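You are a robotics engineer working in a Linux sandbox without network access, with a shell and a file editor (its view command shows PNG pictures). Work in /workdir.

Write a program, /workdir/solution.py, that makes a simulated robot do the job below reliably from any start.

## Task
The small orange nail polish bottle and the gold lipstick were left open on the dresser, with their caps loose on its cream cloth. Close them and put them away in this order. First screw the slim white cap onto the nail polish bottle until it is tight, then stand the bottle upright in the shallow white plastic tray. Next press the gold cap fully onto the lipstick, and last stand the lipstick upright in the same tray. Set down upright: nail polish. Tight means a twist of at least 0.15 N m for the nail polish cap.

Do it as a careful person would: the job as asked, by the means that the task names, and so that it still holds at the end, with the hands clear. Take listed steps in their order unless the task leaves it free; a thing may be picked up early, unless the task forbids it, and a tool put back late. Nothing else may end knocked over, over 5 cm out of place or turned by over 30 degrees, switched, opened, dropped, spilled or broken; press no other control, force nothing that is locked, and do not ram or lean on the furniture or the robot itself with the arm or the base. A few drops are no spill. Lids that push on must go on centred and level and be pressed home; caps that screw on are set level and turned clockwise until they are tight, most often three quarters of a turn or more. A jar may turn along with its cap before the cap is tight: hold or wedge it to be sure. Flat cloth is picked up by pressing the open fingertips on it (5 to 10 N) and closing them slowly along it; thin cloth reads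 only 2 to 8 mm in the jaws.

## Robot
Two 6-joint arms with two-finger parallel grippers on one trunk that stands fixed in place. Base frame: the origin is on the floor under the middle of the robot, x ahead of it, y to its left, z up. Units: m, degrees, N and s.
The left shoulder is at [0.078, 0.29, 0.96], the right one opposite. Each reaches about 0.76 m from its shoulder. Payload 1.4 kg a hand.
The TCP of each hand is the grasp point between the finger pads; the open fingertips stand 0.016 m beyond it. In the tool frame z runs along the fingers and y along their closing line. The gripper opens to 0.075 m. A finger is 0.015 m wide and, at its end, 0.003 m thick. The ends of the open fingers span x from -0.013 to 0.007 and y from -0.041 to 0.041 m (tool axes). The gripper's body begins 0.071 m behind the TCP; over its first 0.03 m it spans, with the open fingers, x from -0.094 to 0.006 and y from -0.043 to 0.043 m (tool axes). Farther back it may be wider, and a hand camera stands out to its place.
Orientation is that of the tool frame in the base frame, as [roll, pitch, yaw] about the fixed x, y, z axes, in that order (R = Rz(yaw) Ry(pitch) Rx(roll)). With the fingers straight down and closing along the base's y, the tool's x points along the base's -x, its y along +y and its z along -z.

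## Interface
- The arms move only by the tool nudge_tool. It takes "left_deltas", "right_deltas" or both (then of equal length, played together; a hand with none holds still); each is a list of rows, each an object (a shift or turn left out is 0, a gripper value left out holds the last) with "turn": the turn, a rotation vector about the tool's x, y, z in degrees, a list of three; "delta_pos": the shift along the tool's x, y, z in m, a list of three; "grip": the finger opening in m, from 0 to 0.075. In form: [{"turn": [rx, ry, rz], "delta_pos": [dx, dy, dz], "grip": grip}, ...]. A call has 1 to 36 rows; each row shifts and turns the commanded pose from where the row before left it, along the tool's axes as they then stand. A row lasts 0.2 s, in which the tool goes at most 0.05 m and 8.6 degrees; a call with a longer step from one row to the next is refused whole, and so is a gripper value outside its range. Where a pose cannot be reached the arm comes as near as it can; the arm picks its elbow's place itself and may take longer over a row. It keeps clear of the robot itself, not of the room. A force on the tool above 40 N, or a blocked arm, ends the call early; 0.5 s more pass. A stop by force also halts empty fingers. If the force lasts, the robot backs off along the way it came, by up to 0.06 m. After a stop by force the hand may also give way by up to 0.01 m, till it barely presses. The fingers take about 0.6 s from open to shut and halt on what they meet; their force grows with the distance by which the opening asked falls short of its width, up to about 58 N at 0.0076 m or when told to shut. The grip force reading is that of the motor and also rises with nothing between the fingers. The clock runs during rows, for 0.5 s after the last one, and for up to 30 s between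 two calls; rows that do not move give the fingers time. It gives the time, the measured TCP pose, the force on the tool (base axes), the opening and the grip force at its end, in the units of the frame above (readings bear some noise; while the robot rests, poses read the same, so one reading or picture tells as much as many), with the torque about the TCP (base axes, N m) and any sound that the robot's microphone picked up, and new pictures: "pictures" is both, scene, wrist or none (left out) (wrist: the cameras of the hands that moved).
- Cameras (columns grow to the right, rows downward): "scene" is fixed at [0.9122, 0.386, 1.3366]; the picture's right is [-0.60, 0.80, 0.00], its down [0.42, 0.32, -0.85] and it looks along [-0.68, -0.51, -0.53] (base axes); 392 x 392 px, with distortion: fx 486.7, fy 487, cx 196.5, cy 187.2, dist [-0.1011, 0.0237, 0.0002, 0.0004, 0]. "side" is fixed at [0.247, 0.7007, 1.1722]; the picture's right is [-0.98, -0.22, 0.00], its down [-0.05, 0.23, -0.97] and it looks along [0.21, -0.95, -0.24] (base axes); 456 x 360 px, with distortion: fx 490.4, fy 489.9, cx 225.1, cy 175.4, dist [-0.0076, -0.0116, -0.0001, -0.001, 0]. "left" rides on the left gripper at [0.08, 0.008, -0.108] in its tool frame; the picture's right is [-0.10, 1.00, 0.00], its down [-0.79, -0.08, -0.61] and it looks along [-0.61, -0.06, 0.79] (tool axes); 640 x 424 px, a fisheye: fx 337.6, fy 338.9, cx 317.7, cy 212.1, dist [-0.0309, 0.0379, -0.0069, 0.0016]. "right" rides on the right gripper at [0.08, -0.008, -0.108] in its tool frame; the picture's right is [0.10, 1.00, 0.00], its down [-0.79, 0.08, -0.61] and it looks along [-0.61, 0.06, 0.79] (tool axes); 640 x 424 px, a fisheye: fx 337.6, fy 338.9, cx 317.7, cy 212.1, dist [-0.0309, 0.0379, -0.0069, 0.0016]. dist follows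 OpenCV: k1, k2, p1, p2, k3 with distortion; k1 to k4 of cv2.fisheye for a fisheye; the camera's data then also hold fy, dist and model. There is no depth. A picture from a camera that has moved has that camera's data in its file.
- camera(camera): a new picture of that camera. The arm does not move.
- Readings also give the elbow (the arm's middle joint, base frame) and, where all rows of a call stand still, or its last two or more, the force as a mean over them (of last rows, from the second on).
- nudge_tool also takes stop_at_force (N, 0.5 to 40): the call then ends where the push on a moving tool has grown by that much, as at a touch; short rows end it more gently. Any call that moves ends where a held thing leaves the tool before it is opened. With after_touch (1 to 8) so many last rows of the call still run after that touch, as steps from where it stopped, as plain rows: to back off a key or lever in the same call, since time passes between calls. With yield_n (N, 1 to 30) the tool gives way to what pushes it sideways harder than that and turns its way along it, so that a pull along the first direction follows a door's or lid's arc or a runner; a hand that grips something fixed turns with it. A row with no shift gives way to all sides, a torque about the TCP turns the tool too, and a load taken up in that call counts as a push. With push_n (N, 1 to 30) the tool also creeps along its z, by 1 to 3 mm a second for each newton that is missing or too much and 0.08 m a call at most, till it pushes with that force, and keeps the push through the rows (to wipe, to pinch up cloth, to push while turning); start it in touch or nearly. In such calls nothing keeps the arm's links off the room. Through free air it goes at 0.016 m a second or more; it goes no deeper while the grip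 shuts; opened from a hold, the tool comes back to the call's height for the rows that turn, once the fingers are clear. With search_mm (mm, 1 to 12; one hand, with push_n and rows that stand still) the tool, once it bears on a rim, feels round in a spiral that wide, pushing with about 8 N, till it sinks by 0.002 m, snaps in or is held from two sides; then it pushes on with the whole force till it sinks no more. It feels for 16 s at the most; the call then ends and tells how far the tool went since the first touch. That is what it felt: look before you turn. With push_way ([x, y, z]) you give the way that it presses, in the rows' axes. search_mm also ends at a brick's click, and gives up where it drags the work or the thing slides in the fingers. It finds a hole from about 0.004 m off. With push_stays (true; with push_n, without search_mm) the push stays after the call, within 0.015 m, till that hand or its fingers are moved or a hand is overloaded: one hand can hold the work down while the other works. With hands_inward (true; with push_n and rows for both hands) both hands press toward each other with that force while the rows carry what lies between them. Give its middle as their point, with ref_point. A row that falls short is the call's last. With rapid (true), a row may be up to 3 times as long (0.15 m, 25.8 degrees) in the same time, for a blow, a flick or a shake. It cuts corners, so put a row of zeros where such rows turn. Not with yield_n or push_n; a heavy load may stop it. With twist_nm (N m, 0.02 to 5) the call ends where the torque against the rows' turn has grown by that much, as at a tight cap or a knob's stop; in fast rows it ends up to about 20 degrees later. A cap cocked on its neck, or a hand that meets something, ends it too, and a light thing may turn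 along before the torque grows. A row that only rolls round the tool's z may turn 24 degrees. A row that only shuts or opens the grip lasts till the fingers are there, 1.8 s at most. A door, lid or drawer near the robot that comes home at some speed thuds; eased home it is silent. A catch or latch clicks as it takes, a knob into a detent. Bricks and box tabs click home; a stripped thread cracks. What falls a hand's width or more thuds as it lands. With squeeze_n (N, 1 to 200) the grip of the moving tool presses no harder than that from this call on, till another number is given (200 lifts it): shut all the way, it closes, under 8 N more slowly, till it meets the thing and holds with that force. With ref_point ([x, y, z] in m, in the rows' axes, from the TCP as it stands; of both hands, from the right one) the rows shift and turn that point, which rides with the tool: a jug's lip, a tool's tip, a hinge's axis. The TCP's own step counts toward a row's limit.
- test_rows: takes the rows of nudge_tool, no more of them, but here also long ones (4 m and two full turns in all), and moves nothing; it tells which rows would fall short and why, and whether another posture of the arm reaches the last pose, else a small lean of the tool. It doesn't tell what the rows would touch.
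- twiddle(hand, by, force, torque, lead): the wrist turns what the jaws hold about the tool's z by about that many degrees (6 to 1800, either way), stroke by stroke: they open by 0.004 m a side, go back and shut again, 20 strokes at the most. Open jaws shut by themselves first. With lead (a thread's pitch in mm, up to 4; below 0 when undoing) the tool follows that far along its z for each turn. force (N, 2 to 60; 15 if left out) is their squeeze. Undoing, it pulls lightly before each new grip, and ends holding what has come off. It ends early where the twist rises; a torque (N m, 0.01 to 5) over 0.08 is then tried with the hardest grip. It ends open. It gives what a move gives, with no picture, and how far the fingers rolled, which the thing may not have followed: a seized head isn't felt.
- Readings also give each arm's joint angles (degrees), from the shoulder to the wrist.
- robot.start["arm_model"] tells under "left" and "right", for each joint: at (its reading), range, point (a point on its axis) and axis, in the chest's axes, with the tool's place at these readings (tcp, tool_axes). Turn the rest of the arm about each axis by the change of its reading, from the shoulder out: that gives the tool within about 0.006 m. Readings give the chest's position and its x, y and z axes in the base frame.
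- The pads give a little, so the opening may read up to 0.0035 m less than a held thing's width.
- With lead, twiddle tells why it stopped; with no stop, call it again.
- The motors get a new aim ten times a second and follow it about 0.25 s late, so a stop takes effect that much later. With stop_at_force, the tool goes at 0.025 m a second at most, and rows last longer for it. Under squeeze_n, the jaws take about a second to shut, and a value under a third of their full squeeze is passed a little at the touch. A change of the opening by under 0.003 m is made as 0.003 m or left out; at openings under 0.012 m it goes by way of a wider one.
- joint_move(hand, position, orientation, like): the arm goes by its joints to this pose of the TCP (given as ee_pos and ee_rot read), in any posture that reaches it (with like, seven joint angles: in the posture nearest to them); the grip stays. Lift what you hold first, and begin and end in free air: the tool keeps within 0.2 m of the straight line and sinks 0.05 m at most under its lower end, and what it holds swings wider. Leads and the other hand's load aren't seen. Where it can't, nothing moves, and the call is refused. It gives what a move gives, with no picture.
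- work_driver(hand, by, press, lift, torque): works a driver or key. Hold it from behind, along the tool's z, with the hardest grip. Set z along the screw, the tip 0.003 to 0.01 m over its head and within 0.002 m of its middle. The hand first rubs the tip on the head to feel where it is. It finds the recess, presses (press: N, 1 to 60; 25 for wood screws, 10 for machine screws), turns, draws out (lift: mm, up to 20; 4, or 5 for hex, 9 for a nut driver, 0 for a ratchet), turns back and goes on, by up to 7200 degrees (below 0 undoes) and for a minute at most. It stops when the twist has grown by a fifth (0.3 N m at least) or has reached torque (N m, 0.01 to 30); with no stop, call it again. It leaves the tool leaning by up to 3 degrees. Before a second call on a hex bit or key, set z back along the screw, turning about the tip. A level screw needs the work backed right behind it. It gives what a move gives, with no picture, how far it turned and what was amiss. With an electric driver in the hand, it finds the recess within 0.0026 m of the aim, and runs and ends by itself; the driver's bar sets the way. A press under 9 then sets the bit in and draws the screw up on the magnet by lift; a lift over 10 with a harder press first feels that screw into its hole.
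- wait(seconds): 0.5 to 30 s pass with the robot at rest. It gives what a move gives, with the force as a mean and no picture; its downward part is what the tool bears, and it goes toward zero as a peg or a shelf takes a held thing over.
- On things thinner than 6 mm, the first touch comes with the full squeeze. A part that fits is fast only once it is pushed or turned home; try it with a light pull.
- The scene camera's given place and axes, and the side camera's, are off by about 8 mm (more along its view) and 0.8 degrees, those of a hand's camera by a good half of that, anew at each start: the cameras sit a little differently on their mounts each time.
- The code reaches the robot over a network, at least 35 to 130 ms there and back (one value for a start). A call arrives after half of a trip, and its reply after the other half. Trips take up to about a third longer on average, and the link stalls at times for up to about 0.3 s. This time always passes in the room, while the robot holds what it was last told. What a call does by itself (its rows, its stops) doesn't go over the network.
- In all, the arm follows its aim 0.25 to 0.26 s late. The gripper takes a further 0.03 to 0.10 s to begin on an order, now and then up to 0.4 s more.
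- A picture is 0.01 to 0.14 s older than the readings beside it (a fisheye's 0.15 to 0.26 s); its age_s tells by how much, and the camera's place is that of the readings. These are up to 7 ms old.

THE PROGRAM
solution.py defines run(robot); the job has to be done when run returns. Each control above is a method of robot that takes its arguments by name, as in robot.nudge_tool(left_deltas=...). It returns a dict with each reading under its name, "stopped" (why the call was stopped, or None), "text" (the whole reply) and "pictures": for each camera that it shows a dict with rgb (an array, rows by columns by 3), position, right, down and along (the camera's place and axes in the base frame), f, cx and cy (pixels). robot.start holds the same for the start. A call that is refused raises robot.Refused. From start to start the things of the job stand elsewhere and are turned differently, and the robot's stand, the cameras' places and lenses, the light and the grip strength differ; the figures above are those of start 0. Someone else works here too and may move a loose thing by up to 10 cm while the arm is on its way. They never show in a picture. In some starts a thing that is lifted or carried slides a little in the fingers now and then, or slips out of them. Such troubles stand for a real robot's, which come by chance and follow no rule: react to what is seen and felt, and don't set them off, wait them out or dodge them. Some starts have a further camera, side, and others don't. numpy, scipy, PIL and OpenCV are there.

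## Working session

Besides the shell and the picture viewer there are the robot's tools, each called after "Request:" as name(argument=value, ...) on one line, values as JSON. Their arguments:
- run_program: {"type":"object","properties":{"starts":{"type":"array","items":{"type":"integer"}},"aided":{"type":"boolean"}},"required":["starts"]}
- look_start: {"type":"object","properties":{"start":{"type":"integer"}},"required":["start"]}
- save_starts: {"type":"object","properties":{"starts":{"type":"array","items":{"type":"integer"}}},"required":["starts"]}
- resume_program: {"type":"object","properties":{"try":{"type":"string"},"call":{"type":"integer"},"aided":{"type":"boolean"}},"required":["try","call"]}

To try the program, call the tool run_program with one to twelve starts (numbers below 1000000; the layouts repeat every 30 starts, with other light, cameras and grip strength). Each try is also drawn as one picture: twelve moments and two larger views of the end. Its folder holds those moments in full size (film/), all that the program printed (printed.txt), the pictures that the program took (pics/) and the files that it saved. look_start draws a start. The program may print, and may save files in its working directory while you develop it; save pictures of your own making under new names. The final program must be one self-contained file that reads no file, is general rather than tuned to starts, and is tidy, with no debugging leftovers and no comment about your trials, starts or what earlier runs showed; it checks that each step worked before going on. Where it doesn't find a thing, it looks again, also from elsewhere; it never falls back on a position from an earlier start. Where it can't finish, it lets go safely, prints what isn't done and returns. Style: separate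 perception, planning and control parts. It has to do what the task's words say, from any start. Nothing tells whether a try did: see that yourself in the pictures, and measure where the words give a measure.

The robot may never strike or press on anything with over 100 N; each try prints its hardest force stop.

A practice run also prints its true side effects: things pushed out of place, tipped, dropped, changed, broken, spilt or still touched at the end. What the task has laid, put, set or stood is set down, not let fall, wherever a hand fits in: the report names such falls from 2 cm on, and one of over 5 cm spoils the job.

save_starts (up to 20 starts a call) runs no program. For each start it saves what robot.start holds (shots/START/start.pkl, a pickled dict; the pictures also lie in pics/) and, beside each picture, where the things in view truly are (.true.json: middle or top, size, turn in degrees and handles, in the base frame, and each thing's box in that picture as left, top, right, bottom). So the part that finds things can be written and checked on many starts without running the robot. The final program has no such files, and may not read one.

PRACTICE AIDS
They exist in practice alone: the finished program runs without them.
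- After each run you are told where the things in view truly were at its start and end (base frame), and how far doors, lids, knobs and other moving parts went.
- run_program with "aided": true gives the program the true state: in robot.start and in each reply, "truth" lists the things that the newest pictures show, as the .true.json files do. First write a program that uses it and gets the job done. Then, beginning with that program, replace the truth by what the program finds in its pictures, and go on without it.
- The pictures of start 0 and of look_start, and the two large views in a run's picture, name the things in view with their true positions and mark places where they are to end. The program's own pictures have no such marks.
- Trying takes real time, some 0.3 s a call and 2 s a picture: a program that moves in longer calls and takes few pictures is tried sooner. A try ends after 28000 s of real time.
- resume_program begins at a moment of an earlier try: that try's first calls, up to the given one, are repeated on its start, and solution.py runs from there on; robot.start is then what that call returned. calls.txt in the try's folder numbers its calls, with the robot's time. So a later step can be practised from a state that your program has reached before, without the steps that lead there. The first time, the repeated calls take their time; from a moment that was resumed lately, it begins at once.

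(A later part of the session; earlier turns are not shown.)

```bash
cd /workdir && cat src/0_geometry.py src/1_images.py
```

```text
"""Close the nail polish and the lipstick, and stand both in the tray.

Lengths are in metres and angles in radians, unless a name or a comment says
otherwise. A pose is a 4 x 4 matrix in the robot's base frame.
"""
from contextlib import suppress

import cv2
import numpy as np
from scipy.spatial import KDTree
from scipy.spatial.transform import Rotation

MM = 1e-3
DEG = np.pi / 180
UP = np.array([0.0, 0.0, 1.0])
LEFT, RIGHT = "left", "right"
OTHER = {LEFT: RIGHT, RIGHT: LEFT}
BOTTLE, WHITE_CAP = "nail polish bottle", "white cap"
LIPSTICK, GOLD_CAP = "lipstick", "gold cap"
TABLE, FRONT, TRAY = "dresser top", "dresser's front edge", "tray"


class Trouble(Exception):
    """A step did not work out; the message says what."""


# =============================================================================
# Geometry
# =============================================================================

def unit(v):
    return v / (np.linalg.norm(v, axis=-1, keepdims=True) + 1e-12)


def rotation(vector):
    angle = np.sqrt(np.dot(vector, vector)) + 1e-15
    x, y, z = np.asarray(vector) / angle
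    k = np.array([[0, -z, y], [z, 0, -x], [-y, x, 0]])
    return np.eye(3) + np.sin(angle) * k + (1 - np.cos(angle)) * k @ k


def rotation_vector(matrix):
    return Rotation.from_matrix(matrix).as_rotvec()


def exact_axes(x, y, z):
    """The rotation matrix nearest to three rounded axes."""
    return Rotation.from_matrix(np.array([x, y, z]).T).as_matrix()


def pose(position=(0, 0, 0), axes=None):
    out = np.eye(4)
    out[:3, 3] = position
    if axes is not None:
        out[:3, :3] = axes
    return out


def offset(six):
    """The pose of a shift and a rotation vector."""
    return pose(six[:3], rotation(six[3:]))


def inverse(p):
    return pose(-p[:3, :3].T @ p[:3, 3], p[:3, :3].T)


def place(p, points):
    return np.asarray(points) @ p[:3, :3].T + p[:3, 3]


def shifted(p, shift):
    return pose(p[:3, 3] + shift, p[:3, :3])


def turned(p, vector, pivot):
    """The pose after a turn by a rotation vector about a point."""
    turn = rotation(vector)
    return pose(pivot + turn @ (p[:3, 3] - pivot), turn @ p[:3, :3])


def turn_between(a, b):
    """The rotation vector that takes direction a to direction b."""
    normal = np.cross(a, b)
    return unit(normal) * np.arctan2(np.linalg.norm(normal), np.dot(a, b))


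def difference(a, b):
    """Shift and rotation vector (base axes) that take pose a to pose b."""
    return np.r_[b[:3, 3] - a[:3, 3], rotation_vector(b[:3, :3] @ a[:3, :3].T)]


def between(a, b, share):
    gap = difference(a, b) * share
    return pose(a[:3, 3] + gap[:3], rotation(gap[3:]) @ a[:3, :3])


def line(a, b, step, angle_step):
    """Poses on the straight way from a (left out) to b."""
    gap = difference(a, b)
    count = int(max(np.linalg.norm(gap[:3]) / step, np.linalg.norm(gap[3:]) / angle_step)) + 1
    return [between(a, b, (k + 1) / count) for k in range(count)]


def heading(azimuth):
    return np.array([np.cos(azimuth), np.sin(azimuth), 0.0])


def azimuth_of(v):
    return np.arctan2(v[1], v[0])


def hand_axes(azimuth, pitch):
    """Tool axes with the fingers raised from straight down by pitch, toward azimuth."""
    return rotation(UP * azimuth) @ rotation([0, -pitch, 0]) @ np.diag([-1.0, 1.0, -1.0])


def axes_along(direction):
    """Axes whose z is the given direction."""
    return rotation(turn_between(UP, unit(direction)))


class Arm:
    """Kinematics of one arm, from the model that the robot reports."""

    JOINTS = [0, 1, 3, 4, 5, 6]

    def __init__(self, start, side):
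        model = start["arm_model"][side]
        chest = pose(start["chest position"], exact_axes(*start["chest axes"]))
        self.home = np.array(model["at"])[self.JOINTS] * DEG
        self.limits = np.array(model["range"])[self.JOINTS] * DEG
        self.points = place(chest, np.array(model["point"])[self.JOINTS])
        self.axes = unit(np.array(model["axis"])[self.JOINTS] @ chest[:3, :3].T)
        self.tool = chest @ pose(model["tcp"], exact_axes(*model["tool_axes"]))
        self.base = self.points[0]

    def chain(self, q):
        """The tool's pose, and each joint's point and axis."""
        turn, shift, points, axes = np.eye(3), np.zeros(3), [], []
        for point, axis, angle in zip(self.points, self.axes, q - self.home):
            points.append(turn @ point + shift)
            axes.append(turn @ axis)
            step = rotation(axes[-1] * angle)
            turn, shift = step @ turn, step @ (shift - points[-1]) + points[-1]
        return pose(shift, turn) @ self.tool, np.array(points), np.array(axes)

    def forward(self, q):
        return self.chain(q)[0]

    def jacobian(self, q):
        tool, points, axes = self.chain(q)
        return np.r_[np.cross(axes, tool[:3, 3] - points).T, axes.T]

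    def within_limits(self, q, margin):
        return np.clip(q, self.limits[:, 0] + margin, self.limits[:, 1] - margin)

    def solve(self, goal, q, margin=0.0, offsets=0.0):
        """Joint readings for a tool pose, and by how much they miss it; the joints are off their readings by offsets."""
        weight = np.array([1, 1, 1, 0.2, 0.2, 0.2])
        for _ in range(40):
            error = difference(self.forward(q + offsets), goal) * weight
            if np.linalg.norm(error) < 0.01 * MM:
                break
            jac = self.jacobian(q + offsets) * weight[:, None]
            step = jac.T @ np.linalg.solve(jac @ jac.T + 3e-5 * np.eye(6), error)
            step *= min(1, 20 * DEG / np.abs(step).max())
            q = self.within_limits(q + step, margin)
        return q, np.linalg.norm(error)


# =============================================================================
# Perception: shapes, pictures and outlines
# =============================================================================

class Solid:
    """A thing that is round about its z axis; profile rows are (radius, height) in mm."""

    def __init__(self, paint, profile):
        self.paint = paint
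        self.profile = np.array([(0, 0)] + profile + [(0, profile[-1][1])]) * MM
        self.radius, self.height = self.profile.max(axis=0)

    def radius_at(self, z):
        heights = self.profile[:, 1] + 1e-9 * np.arange(len(self.profile))
        return np.interp(z, heights, self.profile[:, 0], 0, 0)

    def corners(self, grown=0.0):
        return np.array([heading(angle) * (r + grown) + UP * z
                         for r, z in self.profile[1:-1] for angle in np.arange(12) * 30 * DEG])

    def hides(self, points, eye, beyond=0.0):
        """Which points are behind or in the solid (own frame), seen from eye."""
        rays = unit(points - eye)
        nearest = rays @ (UP * self.height / 2 - eye)
        depths = nearest[:, None] + np.arange(-36, 37) * MM
        probes = eye + rays[:, None] * depths[..., None]
        inside = np.hypot(probes[..., 0], probes[..., 1]) < self.radius_at(probes[..., 2])
        return (inside & (depths < np.linalg.norm(points - eye, axis=1)[:, None] + beyond)).any(axis=1)

    def outline(self, eye, step):
        """Points of the silhouette seen from eye and their outward normals (own frame)."""
        distance, rows = np.hypot(eye[0], eye[1]), []
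        sides = np.diff(self.profile, axis=0)
        normals = unit(sides[:, ::-1] * [1, -1])
        for i, (corner, side, normal) in enumerate(zip(self.profile, sides, normals)):
            graze = (corner[0] * normal[0] - normal[1] * (eye[2] - corner[1])) / (distance * normal[0] + 1e-12)
            if abs(graze) < 1:
                count = int(np.linalg.norm(side) / step + 0.5)
                rows += [(*(corner + side * (k + 0.5) / count), sign * np.arccos(graze), *unit(side), 0, *normal)
                         for k in range(count) for sign in (1, -1)]
            if i and sides[i - 1, 0] * side[1] > sides[i - 1, 1] * side[0]:
                angles = np.arange(-np.pi, np.pi, step / corner[0])
                to_eye = np.c_[distance * np.cos(angles), np.full(len(angles), eye[2])] - corner
                rim = (to_eye @ normal > 0) != (to_eye @ normals[i - 1] > 0)
                rows += [(*corner, angle, 0, 0, 1, *(normal + normals[i - 1])) for angle in angles[rim]]
        r, z, angle, run_r, run_z, run_round, out_r, out_z = np.array(rows).T[..., None]
        angle = angle + azimuth_of(eye)
        radial = np.c_[np.cos(angle), np.sin(angle), 0 * angle]
        points = r * radial + z * UP
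        normal = unit(np.cross(run_r * radial + run_z * UP + run_round * np.cross(UP, radial), eye - points))
        normal *= np.sign((normal * (out_r * radial + out_z * UP)).sum(axis=1, keepdims=True))
        free = ~self.hides(points + 0.3 * MM * normal, eye, beyond=1.0)
        return points[free], normal[free]


class Tray:
    """The tray: thin walls round a floor. Its frame is at its foot, with x along its length."""

    HALF, HEIGHT, FLOOR = np.array([0.084, 0.054]), 0.035, 0.004

    @classmethod
    def beyond_wall(cls, points):
        return (np.abs(points[..., :2]) - cls.HALF).max(axis=-1)

    @classmethod
    def hides(cls, points, eye):
        """Which points are behind a wall (own frame), seen from eye."""
        climb = (cls.HEIGHT + 3 * MM - points[:, 2]) / np.maximum(eye[2] - points[:, 2], MM)
        shares = np.clip(climb, 0, 1)[:, None] * np.linspace(0, 1, 12)
        inside = cls.beyond_wall(points[:, None] + shares[..., None] * (eye - points)[:, None]) < 0
        return inside.any(axis=1) & ~inside.all(axis=1)


SOLIDS = {
    BOTTLE: Solid("orange", [(13.3, 0), (14.7, 2.7), (13.6, 29.9), (5.7, 36.3), (5.7, 43.5)]),
    LIPSTICK: Solid("gold", [(8.2, 0), (8.9, 0.8), (8.9, 24.8), (7.4, 25.8), (7.4, 48.6), (5.9, 49.4),
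                             (5.9, 57.7), (2.2, 65.8)]),
    GOLD_CAP: Solid("gold", [(9.6, 0), (9.6, 44.8), (8.9, 45.5)]),
    WHITE_CAP: Solid("white", [(8.1, 0), (6.0, 32.6), (5.3, 33.3)]),
}

# A finger's edge in the tool frame, y outward from its pad: down the pad's far side, then up its back.
FINGER_EDGE = np.array([(-40.1, 0, -35), (-21.5, 0, -6), (-13.2, 0, 6), (-3.6, 0, 15.7), (7.5, 0, 15.3),
                        (7.5, 2.5, 13.6), (7.3, 7.3, -12), (7.7, 22.2, -49)]) * MM
FINGER_ROOT = np.array([(7.7, 22, -64), (7.7, 0, -64), (-60, 0, -64)]) * MM
GRIPPER_BODY = np.array([(x, y, z) for x in (-94, 6) for y in (-43, 43) for z in (-101, -71)]) * MM


def sample(image, pixels):
    """The image's values at an array of (column, row) places."""
    flat = pixels.reshape(-1, 2).astype(np.float32)
    padded = np.resize(flat, (len(flat) // 1024 + 1, 1024, 2))
    values = cv2.remap(image, padded, None, cv2.INTER_LINEAR, borderMode=cv2.BORDER_CONSTANT)
    return values.reshape((-1,) + image.shape[2:])[:len(flat)].reshape(pixels.shape[:-1] + image.shape[2:])


def ramp(x, low, high):
    return np.clip((x - low) / (high - low), 0, 1)


class View:
    """A picture of a hand's fisheye camera."""

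    def __init__(self, picture, side, tint=None):
        self.side = side
        self.rgb = cv2.GaussianBlur(picture["rgb"].astype(np.float32), (0, 0), 0.5)
        self.pose = pose(picture["position"], exact_axes(picture["right"], picture["down"], picture["along"]))
        self.focal = np.array([picture["f"], picture["fy"]])
        self.centre = np.array([picture["cx"], picture["cy"]])
        self.distortion = np.r_[np.array(picture["dist"])[::-1], 1]
        self.hidden = np.zeros(self.rgb.shape[:2], np.float32)
        self.tint = self.cloth_tint() if tint is None else tint
        self.paints, self.grain = self.paint_maps(), self.grain_map()

    @property
    def eye(self):
        return self.pose[:3, 3]

    def project(self, points):
        local = (points - self.eye) @ self.pose[:3, :3]
        aside = np.hypot(local[..., 0], local[..., 1]) + 1e-12
        angle = np.minimum(np.arctan2(aside, local[..., 2]), 1.6)
        scale = angle * np.polyval(self.distortion, angle ** 2) / aside
        return local[..., :2] * scale[..., None] * self.focal + self.centre

    def shows(self, pixels, margin=4):
        """Which pixels lie in the picture and beside the hands."""
        size = np.array(self.rgb.shape[1::-1])
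        return ((pixels > margin) & (pixels < size - 1 - margin)).all(axis=-1) & (sample(self.hidden, pixels) < 0.5)

    def cover(self, bodies):
        """A mask of the pixels that some convex bodies, each given by its corners, take up."""
        mask = np.zeros(self.rgb.shape[:2], np.float32)
        for corners in bodies:
            if (unit(corners - self.eye) @ self.pose[:3, 2]).min() > 0.1:
                hull = cv2.convexHull(np.round(self.project(corners)).astype(np.int32))
                cv2.fillConvexPoly(mask, hull, 1)
        return mask

    def cloth_tint(self):
        """The colour of the bright, pale part of the picture, which is mostly cloth."""
        pixels = self.rgb[::3, ::3].reshape(-1, 3)
        pixels = pixels[(pixels.min(axis=1) > 0.6 * pixels.max(axis=1)) & (pixels.max(axis=1) < 250)]
        bright = pixels[pixels.sum(axis=1) > np.percentile(pixels.sum(axis=1), 70)]
        return np.median(bright / bright[:, :1], axis=0)

    def paint_maps(self):
        """For each paint, how well each pixel matches it, from 0 to 1."""
        balanced = cv2.GaussianBlur(self.rgb, (0, 0), 0.7) / (255 * self.tint).astype(np.float32)
        hue, saturation, value = cv2.split(cv2.cvtColor(balanced, cv2.COLOR_RGB2HSV))
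        hue = (hue + 120) % 360 - 120
        value = value / np.percentile(value, 92)
        vivid = ramp(saturation, 0.2, 0.45) * ramp(value, 0.15, 0.35)
        smooth = cv2.GaussianBlur(balanced, (0, 0), 1.0)
        blueness = np.log((smooth[..., 2] + 0.02) / (smooth[..., 0] + 0.02))
        pale = ramp(value, 0.28, 0.42) * ramp(saturation, 0.34, 0.24)
        return {"orange": vivid * ramp(np.abs(hue - 21), 13, 7),
                "gold": vivid * ramp(np.abs(hue - 44), 16, 10),
                "pink": vivid * ramp(np.abs(hue + 14), 24, 14),
                "lit": ramp(value, 0.18, 0.32),
                "pale": pale,
                "white": pale * ramp(blueness, -0.25, 0.25)}

    def fade_backdrop(self, backdrop):
        """Count nothing as white that an earlier view from the same place shows too."""
        change = cv2.GaussianBlur(np.log((self.rgb + 15) / (backdrop.rgb + 15)), (0, 0), 0.8)
        change = np.linalg.norm(change - np.median(change, axis=(0, 1)), axis=2)
        for paint in ("white", "pale"):
            self.paints[paint] *= ramp(change, 0.06, 0.2)

    def grain_map(self):
        """For each pixel, the direction in which the colour changes, as cosine and sine of twice its angle."""
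        logs = np.log(cv2.GaussianBlur(self.rgb, (0, 0), 0.8) + 15)
        layers = np.dstack([logs.mean(axis=2), 3 * cv2.GaussianBlur(logs[..., 2] - logs[..., 0], (0, 0), 0.7)])
        x, y = cv2.Sobel(layers, -1, 1, 0), cv2.Sobel(layers, -1, 0, 1)
        moments = np.dstack([(x * x - y * y).sum(axis=2), (2 * x * y).sum(axis=2), (x * x + y * y).sum(axis=2)])
        moments = cv2.GaussianBlur(moments, (0, 0), 1.1)
        return moments[..., :2] / (moments[..., 2:] + 0.003)


class Outline:
    """Points of an edge in space with their pixels and the pixel directions across it."""

    def __init__(self, view, points, normals):
        self.view, self.points, self.pixels = view, points, view.project(points)
        slopes = np.stack([view.project(points + 1e-5 * e) - self.pixels for e in np.eye(3)], axis=-1) / 1e-5
        along = np.einsum("nij,nj->ni", slopes, np.cross(normals, points - view.eye))
        self.across = unit(along[:, ::-1] * [1, -1])
        self.across *= np.sign(np.einsum("ni,nij,nj->n", self.across, slopes, normals))[:, None]
        self.gain = np.einsum("ni,nij->nj", self.across, slopes)

    def rows(self):
        """How far each point moves across the edge (pixels) under a twist about the base's origin."""
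        return np.c_[self.gain, np.cross(self.points, self.gain)]

    def beside(self, image, distance, shifts=np.zeros(2)):
        return sample(image, self.pixels + distance * self.across + shifts[..., None, :])

    def edges(self, reach, shading, faint):
        """Distance across to the strongest near edge, and how clear it is (0 to 1).

        shading is the weight of a step in brightness beside one in colour; a
        step of the size faint counts half.
        """
        steps = np.arange(-reach - 2, reach + 2.01, 0.25)
        probes = self.pixels[:, None] + steps[:, None] * self.across[:, None]
        along = (self.across[:, ::-1] * [1, -1])[:, None]
        colours = sum(sample(self.view.rgb, probes + k * along) for k in (-1, 0, 1)) / 3
        change, colour = colours[:, 8:] - colours[:, :-8], unit(colours[:, 8:] + colours[:, :-8])
        size = np.sqrt(np.maximum((change ** 2).sum(-1) - (1 - shading ** 2) * (change * colour).sum(-1) ** 2, 0))
        steps, before, here, after = steps[5:-5], size[:, :-2], size[:, 1:-1], size[:, 2:]
        peaks = (here >= after) & (here > before) & (np.abs(steps) <= reach)
        merit = peaks * here * np.exp(-(steps / reach) ** 2)
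        best = np.arange(len(merit)), merit.argmax(axis=1)
        bend = before[best] - 2 * here[best] + after[best] - 1e-6
        distance = steps[best[1]] + 0.25 * np.clip(0.5 * (before[best] - after[best]) / bend, -1, 1)
        return distance, peaks[best] * here[best] ** 2 / (here[best] ** 2 + faint ** 2)


def paint_image(view, name):
    paint = view.paints[SOLIDS[name].paint]
    return np.maximum(paint, view.paints["pink"]) if name == LIPSTICK else paint


def solid_outline(view, name, where, others=(), step=1.2 * MM):
    """The outline of a thing at a pose, less what the other (name, pose) pairs and the fingers hide."""
    points, normals = SOLIDS[name].outline(place(inverse(where), view.eye), step)
    points, normals = place(where, points), normals @ where[:3, :3].T
    free = view.shows(view.project(points))
    for other, there in others:
        back = inverse(there)
        free &= ~SOLIDS.get(other, Tray).hides(place(back, points + 0.3 * MM * normals), place(back, view.eye))
    return Outline(view, points[free], normals[free]), free.mean()


def paint_step(name, inside, outside):
    """How clearly the paint ends between two samples; white is only a shade bluer than the cloth."""
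    return np.clip((inside - outside) * (14 if SOLIDS[name].paint == "white" else 1), -1, 1)


def outline_match(outline, name, shifts):
    """How well the picture shows a thing's outline, on all sides, at each of the pixel shifts; about 1 at best.

    White on cream is faint, so there the direction of the edges counts too, and deep shadow hardly at all.
    """
    view, paint = outline.view, paint_image(outline.view, name)
    inside, outside = outline.beside(paint, -2, shifts), outline.beside(paint, 2, shifts)
    step = outline.beside(view.rgb, -1.5, shifts), outline.beside(view.rgb, 1.5, shifts)
    contrast = np.linalg.norm(step[0] - step[1], axis=-1) / (step[0].sum(axis=-1) + step[1].sum(axis=-1) + 60)
    match = 0.6 * paint_step(name, inside, outside) + 0.4 * ramp(inside, 0.1, 0.45) * ramp(contrast, 0.005, 0.03)
    weights = np.ones(match.shape)
    if SOLIDS[name].paint == "white":
        x, y = outline.across.T
        aligned = (outline.beside(view.grain, 0, shifts) * np.c_[x * x - y * y, 2 * x * y]).sum(axis=-1)
        match = 0.6 * match + 0.8 * aligned * np.sqrt(outline.beside(view.paints["pale"], -2, shifts))
        weights = 0.2 + np.maximum(*(outline.beside(view.paints["lit"], side, shifts) for side in (-2, 2)))
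    weights /= weights.sum(axis=-1, keepdims=True)
    mean = (weights * match).sum(axis=-1)
    return mean - np.linalg.norm((weights * (match - mean[..., None])) @ outline.across, axis=-1)


def best_shift(outline, name, doubt):
    """The pixel shift at which a thing's outline fits best, given the shift's covariance, and how well."""
    reach = min(3.5 * np.sqrt(np.linalg.eigvalsh(doubt)[-1]), 90)
    shift = np.zeros(2)
    for span, step in ((reach, 2 if reach > 8 else 1), (1.5, 0.5)):
        ticks = np.arange(-(span // step), span // step + 1) * step
        shifts = shift + np.stack(np.meshgrid(ticks, ticks), axis=-1).reshape(-1, 2)
        surprise = (shifts @ np.linalg.inv(doubt) * shifts).sum(axis=1)
        shifts, surprise = shifts[surprise < 16], surprise[surprise < 16]
        match = outline_match(outline, name, shifts)
        best = np.argmax(match * (1 - 0.015 * surprise))
        shift = shifts[best]
    return shift, match[best]


def finger_outline(view, tool, opening):
    points, runs = [], []
    for sign in (1, -1):
        edge = place(tool, (FINGER_EDGE + [0, opening / 2, 0]) * [1, sign, 1])
        pad_in_view = sign * place(inverse(tool), view.eye)[1] < opening / 2 - 12 * MM
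        for a, b in list(zip(edge, edge[1:]))[0 if pad_in_view else 4:]:
            count = int(np.linalg.norm(b - a) / (1.5 * MM))
            points += [a + (b - a) * (k + 0.5) / count for k in range(count)]
            runs += [b - a] * count
    return Outline(view, np.array(points), unit(np.cross(runs, np.array(points) - view.eye)))


def hand_corners(tool, opening):
    """The corners of each finger and of the gripper's body."""
    finger = np.r_[FINGER_EDGE, FINGER_ROOT] + [0, opening / 2, 0]
    return [place(tool, corners) for corners in (finger, finger * [1, -1, 1], GRIPPER_BODY)]


def finger_mask(view, tool, opening):
    """The pixels that a hand's fingers take up in its own camera."""
    mask = np.zeros(view.rgb.shape[:2], np.float32)
    for corners in hand_corners(tool, opening + 1.4 * MM)[:2]:
        cv2.fillPoly(mask, [np.round(view.project(corners)).astype(np.int32)], 1)
    return mask


def finger_shift(view, tool, opening):
    """The shift of the camera (tool axes) at which the fingers' edges fit the picture best."""
    outline = finger_outline(view, tool, opening)
    ticks = np.arange(-15, 16) * MM
    shifts = np.stack(np.meshgrid(ticks, ticks, ticks[::2]), axis=-1).reshape(-1, 3) @ view.pose[:3, :3].T
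    image = cv2.GaussianBlur(np.log(view.rgb + 25), (0, 0), 1.3)
    pixels, across = view.project(outline.points[::3] - shifts[:, None]), 2 * outline.across[::3]
    contrast = np.linalg.norm(sample(image, pixels + across) - sample(image, pixels - across), axis=-1)
    return shifts[np.minimum(contrast, 0.4).mean(axis=1).argmax()] @ tool[:3, :3]
```

```bash
cd /workdir && cat src/2_tracker.py
```

```text
# =============================================================================
# Perception: where the hands and the things truly are
# =============================================================================

def spread(*millimetres_and_degrees):
    return np.array(millimetres_and_degrees) * ([MM] * 3 + [DEG] * 3)


class Tracker:
    """An iterated Kalman filter over the arms' errors and the things' poses.

    Each arm has offsets of its joints, an offset of its camera's mount and
    some play that changes as it moves. Each thing has a pose on a carrier:
    the dresser top, a hand or another thing. The measurements are edges of
    the things and of the fingers in the hands' pictures.
    """

    JOINT_OFFSETS = np.array([0.4, 2, 2, 2.5, 2, 2.5]) * DEG
    MOUNT = spread(4, 4, 4, 0.3, 0.3, 0.3)
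    PLAY = spread(1.5, 1.5, 1.5, 0.25, 0.25, 0.25)
    STANDING = spread(20, 20, 0.2, 0.1, 0.1, 0.1)
    CREEP = spread(0.1, 0.1, 0.05, 0.02, 0.02, 0)
    HELD_CREEP = spread(0.3, 0.3, 0.3, 0.5, 0.5, 0)
    SHARED_EDGE_NOISE = np.array([0.3, 0.3, 0.5])
    SEEN, SEEN_IN_HAND = 0.4, 0.2

    def __init__(self, start):
        self.arms, self.blocks, sigmas = {side: Arm(start, side) for side in (LEFT, RIGHT)}, {}, []
        for key, sigma in ([((side, "joints"), self.JOINT_OFFSETS) for side in self.arms]
                           + [((side, "mount"), self.MOUNT) for side in self.arms]
                           + [((side, "play"), self.PLAY) for side in self.arms]
                           + [(TABLE, [0.05])] + [(name, self.STANDING) for name in (*SOLIDS, TRAY, FRONT)]):
            self.blocks[key] = slice(len(sigmas), len(sigmas) + len(sigma))
            sigmas += list(sigma)
        self.state, self.covariance = np.zeros(len(sigmas)), np.diag(np.square(sigmas))
        self.state[self.blocks[TABLE]] = 0.8
        self.things, self.joints, self.openings, self.tints = {}, {}, {}, {}
        self.mounts = {side: inverse(read_pose(start, side)) @ View(start["pictures"][side], side).pose
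                       for side in self.arms}
        self.read(start)

    def read(self, reply):
        """Take over the arms' readings; the play changes as the arms move."""
        for side, arm in self.arms.items():
            rough = np.array(reply[side + "_joint angles"])[Arm.JOINTS] * DEG
            q = arm.solve(read_pose(reply, side), rough)[0]
            travel = np.abs(q - self.joints.get(side, q)).max()
            keep = np.exp(-travel / (40 * DEG) - 0.02 * (travel > 0.1 * DEG))
            block = self.blocks[side, "play"]
            self.state[block] *= keep
            self.covariance[block] *= keep
            self.covariance[:, block] *= keep
            self.loosen((side, "play"), self.PLAY * np.sqrt(1 - keep ** 2))
            self.joints[side], self.openings[side] = q, reply[side + "_width"]

    def loosen(self, key, sigma):
        block = self.blocks[key]
        self.covariance[block, block] += np.diag(np.square(sigma))

    def put(self, name, carrier, where, sigma):
        """Note that a thing is at about this pose and rides on that carrier."""
        block = self.blocks[name]
        self.things[name] = carrier, inverse(self.poses()[carrier]) @ where
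        self.state[block] = self.covariance[block] = self.covariance[:, block] = 0
        self.loosen(name, sigma)

    def hand_over(self, name, carrier, sigma):
        """Note that a thing now rides on another carrier, and may have moved by about sigma."""
        block, slopes, where = self.blocks[name], self.slopes(), self[name]
        twists = (slopes[name] - slopes[carrier]).T
        change = np.eye(len(self.state))
        change[block] = np.c_[(twists[:, :3] + np.cross(twists[:, 3:], where[:3, 3])) @ where[:3, :3],
                              twists[:, 3:] @ where[:3, :3]].T
        self.covariance = change @ self.covariance @ change.T
        self.things[name], self.state[block] = (carrier, inverse(self[carrier]) @ where), 0
        self.loosen(name, sigma)

    def seat(self, name, carrier, height, sigma):
        """Note that a thing has come to rest upright on a carrier, at this height on it."""
        self.hand_over(name, carrier, sigma)
        self.things[name] = carrier, pose([*self.things[name][1][:2, 3], height])
        known = np.arange(len(self.state))[self.blocks[name]][2:]
        self.covariance[known] = self.covariance[:, known] = 0
        self.covariance[known, known] = np.square(self.STANDING[2:])

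    def pinch(self, name, side):
        """Note that a hand has shut on a thing, whose axis is thus midway between the pads."""
        self.hand_over(name, side, spread(0.5, 0.5, 0.3, 1.5, 1.5, 0.1))
        block, seat = self.blocks[name], self.things[name][1]
        closing = seat[1, :3]
        self.covariance[block, block] += np.kron(np.diag([(5 * MM) ** 2, 0]), np.outer(closing, closing))
        points = np.outer([0.25, 0.75], UP * SOLIDS[name].height)
        rows = np.zeros((2, len(self.state)))
        rows[:, block] = np.c_[[closing, closing], np.cross(points, closing)]
        gain = self.covariance @ rows.T @ np.linalg.inv(rows @ self.covariance @ rows.T + np.eye(2) * (0.3 * MM) ** 2)
        self.state -= gain @ place(seat, points)[:, 1]
        self.covariance -= gain @ rows @ self.covariance

    @property
    def solids(self):
        return [name for name in SOLIDS if name in self.things]

    def carrier(self, name):
        return self.things[name][0]

    def load(self, carrier):
        """The things that ride on a carrier, and those that ride on them."""
        riders = [name for name in self.solids if self.carrier(name) == carrier]
        return riders + [name for rider in riders for name in self.load(rider)]

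    def poses(self, state=None):
        """The true poses of the dresser top, the tools, their cameras and the known things."""
        state = self.state if state is None else state
        out = {TABLE: pose(UP * state[self.blocks[TABLE]])}
        for side, arm in self.arms.items():
            joints, mount, play = (state[self.blocks[side, part]] for part in ("joints", "mount", "play"))
            out[side] = arm.forward(self.joints[side] + joints) @ offset(play)
            out[side, "camera"] = out[side] @ self.mounts[side] @ offset(mount)
        for name in sorted(self.things, key=lambda n: self.things[n][0] in SOLIDS):
            carrier, seat = self.things[name]
            out[name] = out[carrier] @ seat @ offset(state[self.blocks[name]])
        return out

    def __getitem__(self, key):
        return self.poses()[key]

    def middle(self, name):
        return place(self[name], UP * SOLIDS[name].height / 2)

    @property
    def table_height(self):
        return self.state[self.blocks[TABLE]][0]

    def joints_for(self, side, goal, near, margin=2 * DEG):
        """The joint readings at which the tool is truly at goal, and by how much they miss it."""
        offsets, play = (self.state[self.blocks[side, part]] for part in ("joints", "play"))
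        return self.arms[side].solve(goal @ inverse(offset(play)), near, margin, offsets)

    def slopes(self):
        """For each pose, its twist about the base's origin per unit of each state variable."""
        backs = {key: inverse(p) for key, p in self.poses().items()}
        slopes = {key: np.zeros((6, len(self.state))) for key in backs}
        for i, nudge in enumerate(np.eye(len(self.state)) * 1e-6):
            for key, p in self.poses(self.state + nudge).items():
                m = p @ backs[key]
                slopes[key][:, i] = np.r_[m[:3, 3], m[2, 1], m[0, 2], m[1, 0]] / 1e-6
        return slopes

    def view(self, side, picture):
        """Take in a picture; the fingers' edges in it tell how the camera sits on the hand."""
        first = side not in self.tints
        view = View(picture, side, self.tints.get(side))
        self.tints[side] = view.tint
        if first:
            shift = finger_shift(view, self.aim(view)[side], self.openings[side])
            self.state[self.blocks[side, "mount"]][:3] += shift @ self.mounts[side][:3, :3]
        self.fit(view, [side], (4, 3, 2, 2) if first else (2, 2), self.state)
        return view

    def aim(self, view):
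        """Give a view the best known pose of its camera; return all poses."""
        poses, side = self.poses(), view.side
        view.pose = poses[side, "camera"]
        other = view.cover(hand_corners(poses[OTHER[side]], self.openings[OTHER[side]]))
        view.hidden = finger_mask(view, poses[side], self.openings[side]) + cv2.dilate(other, np.ones((5, 5)))
        return poses

    def outline(self, view, name, poses, step=1.2 * MM):
        others = [(other, poses[other]) for other in self.things if other not in (name, FRONT)]
        return solid_outline(view, name, poses[name], others, step)

    def measure(self, view, key, poses, reach):
        """The outline of a hand's fingers or of a thing, the distances to the picture's edges and their weight matrix."""
        if key in self.arms:
            outline = finger_outline(view, poses[key], self.openings[key])
            distances, clear = outline.edges(reach, 1.0, 20)
        else:
            outline = self.outline(view, key, poses)[0]
            distances, clear = outline.edges(reach, 0.4, 6)
            clear *= ramp(outline.beside(paint_image(view, key), -3), 0.05, 0.3)
        weights = np.diag(clear / (1 + (4 * distances / reach) ** 2))
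        shared = np.c_[outline.across, np.ones(len(clear))]
        ties = np.linalg.inv(shared.T @ weights @ shared + np.diag(self.SHARED_EDGE_NOISE ** -2))
        return outline, distances, weights - weights @ shared @ ties @ shared.T @ weights

    def fit(self, view, keys, reaches, guess):
        """Update the filter with the edges of these hands or things, starting from a guess of the state."""
        prior, slopes, information = self.state.copy(), self.slopes(), scaled_inverse(self.covariance)
        self.state = guess.copy()
        for reach in reaches:
            poses, total, pull = self.aim(view), information.copy(), information @ (prior - self.state)
            for key in keys:
                outline, distances, weights = self.measure(view, key, poses, reach)
                rows = outline.rows() @ (slopes[key] - slopes[view.side, "camera"])
                total += rows.T @ weights @ rows
                pull += rows.T @ weights @ distances
            self.covariance = scaled_inverse(total)
            self.state += self.covariance @ pull
        self.aim(view)

    def is_seen(self, name, match):
        """Whether an outline matches well enough; the fingers shade and hide much of a held thing."""
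        return match > (self.SEEN_IN_HAND if self.carrier(name) in self.arms else self.SEEN)

    def spot(self, view, names):
        """Find the things' outlines one by one, each near where the ones before let it be expected.

        Returns the state that this suggests and how well each thing matched; hidden ones are left out.
        """
        prior, covariance, slopes, matches = self.state.copy(), self.covariance, self.slopes(), {}
        for name in [n for n in SOLIDS if n in names]:
            outline, share = self.outline(view, name, self.aim(view), 2 * MM)
            if share > 0.3:
                across = outline.across
                rows = outline.rows() @ (slopes[name] - slopes[view.side, "camera"])
                rows = np.linalg.solve(across.T @ across + 0.1 * np.eye(2), across.T @ rows)
                doubt = rows @ covariance @ rows.T + np.eye(2)
                shift, matches[name] = best_shift(outline, name, doubt + np.eye(2))
                if self.is_seen(name, matches[name]):
                    gain = covariance @ rows.T @ np.linalg.inv(doubt)
                    self.state, covariance = self.state + gain @ shift, covariance - gain @ rows @ covariance
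        guess, self.state = self.state, prior
        return guess, matches

    def check_grip(self, view, name):
        """Allow for a slide or turn of a held thing between the pads, if that fits the view clearly better."""
        covariance, match = self.covariance.copy(), self.spot(view, [name])[1].get(name, 1)
        seat, block = inverse(self[self.carrier(name)]) @ self[name], self.blocks[name]
        closing, grip = seat[1, :3], inverse(seat)[:3, 3]
        for motion in (np.r_[UP, 0, 0, 0] * 8 * MM, np.r_[np.cross(closing, UP), 0, 0, 0] * 3 * MM,
                       np.r_[np.cross(grip, closing), closing] * 5 * DEG):
            self.covariance[block, block] += np.outer(motion, motion)
        if self.spot(view, [name])[1].get(name, 0) < max(match + 0.12, self.SEEN):
            self.covariance = covariance

    def follow(self, view, names):
        """Follow the named things in a view; return how well each was seen, unless it was hidden."""
        for name in names:
            held = self.carrier(name) in self.arms
            self.loosen(name, self.HELD_CREEP if held else self.CREEP)
            if held and (name != WHITE_CAP or self.carrier(name) == view.side):
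                self.check_grip(view, name)
        guess, matches = self.spot(view, names)
        self.fit(view, [name for name in matches if self.is_seen(name, matches[name])], (4, 4, 3, 2, 2), guess)
        return matches


def scaled_inverse(matrix):
    scale = np.outer(*[np.diag(matrix) ** -0.5] * 2)
    return np.linalg.inv(matrix * scale) * scale


def read_pose(reply, side):
    axes = Rotation.from_euler("xyz", reply[side + "_ee_rot"], degrees=True).as_matrix()
    return pose(reply[side + "_ee_pos"], axes)
```

```bash
cd /workdir && cat src/3_finding.py
```

```text
# =============================================================================
# Perception: finding the things, the tray and the dresser's front edge
# =============================================================================

def grid(frame, half, step):
    """Points of a square in a frame's x-y plane; x grows along the rows."""
    x, y = np.meshgrid(*[np.arange(-round(half / step), round(half / step) + 1) * step] * 2)
    return place(frame, np.stack([x, y, 0 * x], axis=-1))


def rough_match(view, name, middles, axis):
    """A quick measure of how well a picture shows a thing at each of many places."""
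    solid, paint = SOLIDS[name], paint_image(view, name)
    pixels = view.project(middles)
    likely = view.shows(pixels) & (sample(paint, pixels) > 0.35)
    middles = middles[likely][:, None]
    rays = unit(middles - view.eye)
    levels = np.linspace(0.1, 0.92, 7) * solid.height
    spine, radii = middles + (levels[:, None] - solid.height / 2) * axis, solid.radius_at(levels)[:, None]
    aside, ends = unit(np.cross(rays, axis)), np.array([[-1.0], [1.0]])
    away = np.cross(axis, aside) * np.sign(-rays @ axis)[..., None]
    rims = middles + ends * (solid.height / 2 * axis + solid.profile[[1, -2], :1] * away)
    steps, pale = [], []
    for edge, outward in ((spine + radii * aside, aside), (spine - radii * aside, -aside),
                          (rims, ends * np.cross(aside, rays))):
        pixels = view.project(np.array([edge - 3 * MM * outward, edge + 3 * MM * outward]))
        steps.append(paint_step(name, *sample(paint, pixels)).mean(axis=1))
        pale.append(sample(view.paints["pale"], pixels).min(axis=0).mean(axis=1))
    scores = np.zeros(likely.shape, np.float32)
    scores[likely] = 0.7 * np.minimum(steps[0], steps[1]) + 0.3 * steps[2]
    if solid.paint == "white":
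        scores[likely] *= ramp(np.mean(pale, axis=0), 0.65, 0.95)
    if name == LIPSTICK:
        scores[likely] *= ramp(sample(view.paints["pink"], view.project(spine[:, -2:])).max(axis=1), 0.1, 0.5)
    return scores


def search(views, name, near, half, axes, known):
    """The pose at which several views show a thing best, with its middle in a level square, and how well.

    known lists the (name, pose) pairs of other things, which it is not to be taken for.
    """
    solid, middles, peaks = SOLIDS[name], grid(pose(near), half, 3 * MM), []
    bodies = [place(there, SOLIDS[other].corners(1 * MM)) for other, there in known if other in SOLIDS]
    frees = [1 - sample(view.cover(bodies), view.project(middles)) for view in views]
    for axis in axes:
        scores = [rough_match(view, name, middles, axis) * free for view, free in zip(views, frees)]
        total = sum(cv2.dilate(score, np.ones((3, 3))) for score in scores) + 0.2 * sum(scores)
        tops = (total == cv2.dilate(total, np.ones((9, 9)))) & (total > 0.3)
        peaks += [(score, middle, axis) for score, middle in zip(total[tops], middles[tops])]
    best = None, 0
    for _, middle, axis in sorted(peaks, key=lambda peak: -peak[0])[:8]:
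        where = pose(middle - axis * solid.height / 2, axes_along(axis))
        outlines = [solid_outline(view, name, where, known, 2 * MM) for view in views]
        matches = [best_shift(outline, name, 3 * np.eye(2))[1] for outline, share in outlines if share > 0.75]
        if len(matches) >= min(2, len(views)):
            near = grid(pose(middle), 4 * MM, 2 * MM)
            rough = sorted(rough_match(view, name, near, axis).max() for view in views)[-len(matches):]
            best = max(best, (where, np.mean(matches + rough)), key=lambda entry: entry[1])
    return best


def rolled(image, rows, columns):
    """The image with each pixel replaced by the one so many rows and columns on."""
    return np.roll(image, (-rows, -columns), (0, 1))


def from_above(view, frame, half, step):
    """A square of a plane as a view shows it; the layers are brightness (log), paleness and whether it is seen."""
    pixels = view.project(grid(frame, half, step))
    light = np.log(sample(view.rgb, pixels).sum(axis=-1) + 30)
    return np.dstack([light, sample(view.paints["pale"], pixels), view.shows(pixels, 8)]).astype(np.float32)


def turned_layers(image, degrees):
    size = len(image)
    return cv2.split(cv2.warpAffine(image, cv2.getRotationMatrix2D((size // 2, size // 2), degrees, 1), (size, size)))


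def find_tray(views, near, reach, turn=90):
    """The tray's pose, within reach and so many degrees' turn of the pose near, and how well its bright rim shows."""
    step, half, centre, best = 2 * MM, reach + 0.105, shifted(near, UP * Tray.HEIGHT), (None, 0)
    images = [from_above(view, centre, half, step) for view in views]
    allowed = np.linalg.norm(grid(pose(), half, step), axis=-1) < reach
    length, width = np.round(Tray.HALF / step).astype(int)
    for yaw in np.arange(-turn, turn + 1, 2.5):
        layers, score = [turned_layers(image, yaw) for image in images], 1
        count = sum(shown for _, _, shown in layers) + 0.1
        for down, right in ((1, 0), (-1, 0), (0, 1), (0, -1)):
            rim = 0.03
            for light, pale, shown in layers:
                drop = light - 0.7 * rolled(light, 2 * down, 2 * right) - 0.3 * rolled(light, -2 * down, -2 * right)
                rim += shown * cv2.dilate(pale * ramp(drop, 0.02, 0.15), np.ones((3, 1) if down else (1, 3)))
            side = (2 * length - 7, 1) if down else (1, 2 * width - 7)
            score *= rolled(cv2.blur(rim / count, side, borderType=cv2.BORDER_CONSTANT), down * width, right * length)
        floor = cv2.blur((sum(pale * shown for _, pale, shown in layers) + 0.1) / count, (2 * length - 3, 2 * width - 3))
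        score = cv2.blur(np.maximum(score, 0) ** 0.25 * floor, (3, 3)) * allowed
        if score.max() > best[1]:
            y, x = (np.array(np.unravel_index(score.argmax(), score.shape)) - len(score) // 2) * step
            best = centre @ pose(axes=rotation(UP * yaw * DEG)) @ pose([x, y, -Tray.HEIGHT]), score.max()
    return best


def find_hem(views, near):
    """A frame on the cloth's hem that faces the robot (x points onto the cloth), and how well the hem shows."""
    step, half, best = 3 * MM, 0.3, (None, 0)
    images = [from_above(view, pose(near), half, step) for view in views]
    for azimuth in azimuth_of(near) / DEG + np.arange(-75, 76):
        drops, count = 0, 0.1
        for light, pale, shown in (turned_layers(image, azimuth) for image in images):
            both = shown[:, 6:] * shown[:, :-6]
            drops, count = drops + both * pale[:, 6:] * ramp(light[:, 6:] - light[:, :-6], 0.1, 0.8), count + both
        hem = np.convolve((drops / count)[45:-45, :len(count) // 2].mean(axis=0), np.ones(5) / 5, "same")
        if hem.max() > best[1]:
            best = pose(near, rotation(UP * azimuth * DEG)) @ pose([(hem.argmax() + 3) * step - half, 0, 0]), hem.max()
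    return best


class Eyes:
    """Takes pictures with the hands' cameras and keeps the tracker up to date."""

    WORKSPACE = np.array([0.5, -0.03, 0.0]), 0.35
    WOOD_RIM = 0.025
    FOUND = 0.74

    def __init__(self, robot, tracker):
        self.robot, self.tracker, self.views = robot, tracker, []
        self.missed = dict.fromkeys(SOLIDS, 2)

    def look(self, side, names=tuple(SOLIDS), backdrop=None):
        """Take a picture and follow the named things in it; return those that were seen where expected."""
        tracker = self.tracker
        view = tracker.view(side, self.robot.camera(camera=side)["pictures"][side])
        if backdrop:
            view.fade_backdrop(backdrop)
        self.views = [old for old in self.views[-3:] if np.linalg.norm(old.eye - view.eye) > 0.03] + [view]
        matches = tracker.follow(view, [name for name in names if name in tracker.things])
        for name, match in matches.items():
            self.missed[name] = 0 if tracker.is_seen(name, match) else self.missed[name] + 1
        return [name for name in matches if not self.missed[name]]

    def shows(self, name, where, height):
        """Whether the last view shows the paint of a thing at this pose, at some height of its near side."""
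        view, solid, middle = self.views[-1], SOLIDS[name], place(where, UP * height)
        rim = [middle + solid.radius_at(height) * heading(azimuth_of(view.eye - middle) + angle)
               for angle in np.array([-40, 0, 40]) * DEG]
        return sample(view.paints[solid.paint], view.project(np.array(rim))).max() > 0.6

    def shows_neck(self):
        return self.shows(BOTTLE, self.tracker[BOTTLE], SOLIDS[BOTTLE].height - 1 * MM)

    def find_missed(self):
        """Search the last views for the things that were missed; the faint white cap may be missed once."""
        for name in SOLIDS:
            if self.missed[name] > (name == WHITE_CAP) and self.tracker.things.get(name, [TABLE])[0] == TABLE:
                self.find(name)

    def whereabouts(self, name, half):
        """The middle and half the side of the square of the dresser top in which a thing can be."""
        near, half = (self.tracker[name][:3, 3], half) if name in self.tracker.things else self.WORKSPACE
        return np.r_[near[:2], self.tracker.table_height], half

    def find(self, name):
        """Search the last views for a standing thing; the faint white cap takes several."""
        tracker, (near, half) = self.tracker, self.whereabouts(name, 0.15)
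        views = self.views[-3:] if name == WHITE_CAP else self.views[-1:]
        known = [(other, tracker[other]) for other in tracker.things
                 if other not in (FRONT, name, *tracker.load(name)) and not self.missed.get(other)]
        where, score = search(views, name, near + UP * SOLIDS[name].height / 2, half, [UP], known)
        if score > self.FOUND and (name != WHITE_CAP or len(views) > 1):
            tracker.put(name, TABLE, where, tracker.STANDING if name != WHITE_CAP else tracker.STANDING / 4)
            tracker.follow(views[-1], [name])
            self.missed[name] = 0

    def note(self, landmark, where):
        """Keep a landmark's pose such that it shares later corrections of the camera that saw it."""
        self.tracker.put(landmark, self.views[-1].side, where, spread(1, 1, 1, 0.1, 0.1, 0.1))
        self.tracker.hand_over(landmark, TABLE, np.zeros(6))
        return True

    def find_tray(self):
        """Search the last views for the tray; tell whether it was found."""
        near, half = self.whereabouts(TRAY, 0.22)
        where, score = find_tray(self.views, pose(near), half - 0.105)
        return score > 0.52 and self.note(TRAY, where)

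    def sees_tray(self):
        """Whether the last view shows the tray about where it is expected."""
        where, score = find_tray(self.views[-1:], self.tracker[TRAY], 0.014, 5)
        return score > 0.42 and self.note(TRAY, where)

    def find_front(self):
        """Search the last views for the cloth's hem, which runs along the dresser's front edge."""
        near = np.mean([self.tracker[name][:3, 3] for name in self.tracker.solids], axis=0)
        where, score = find_hem(self.views, near)
        if score > 0.35:
            self.note(FRONT, where @ pose([-self.WOOD_RIM, 0, 0]))
```

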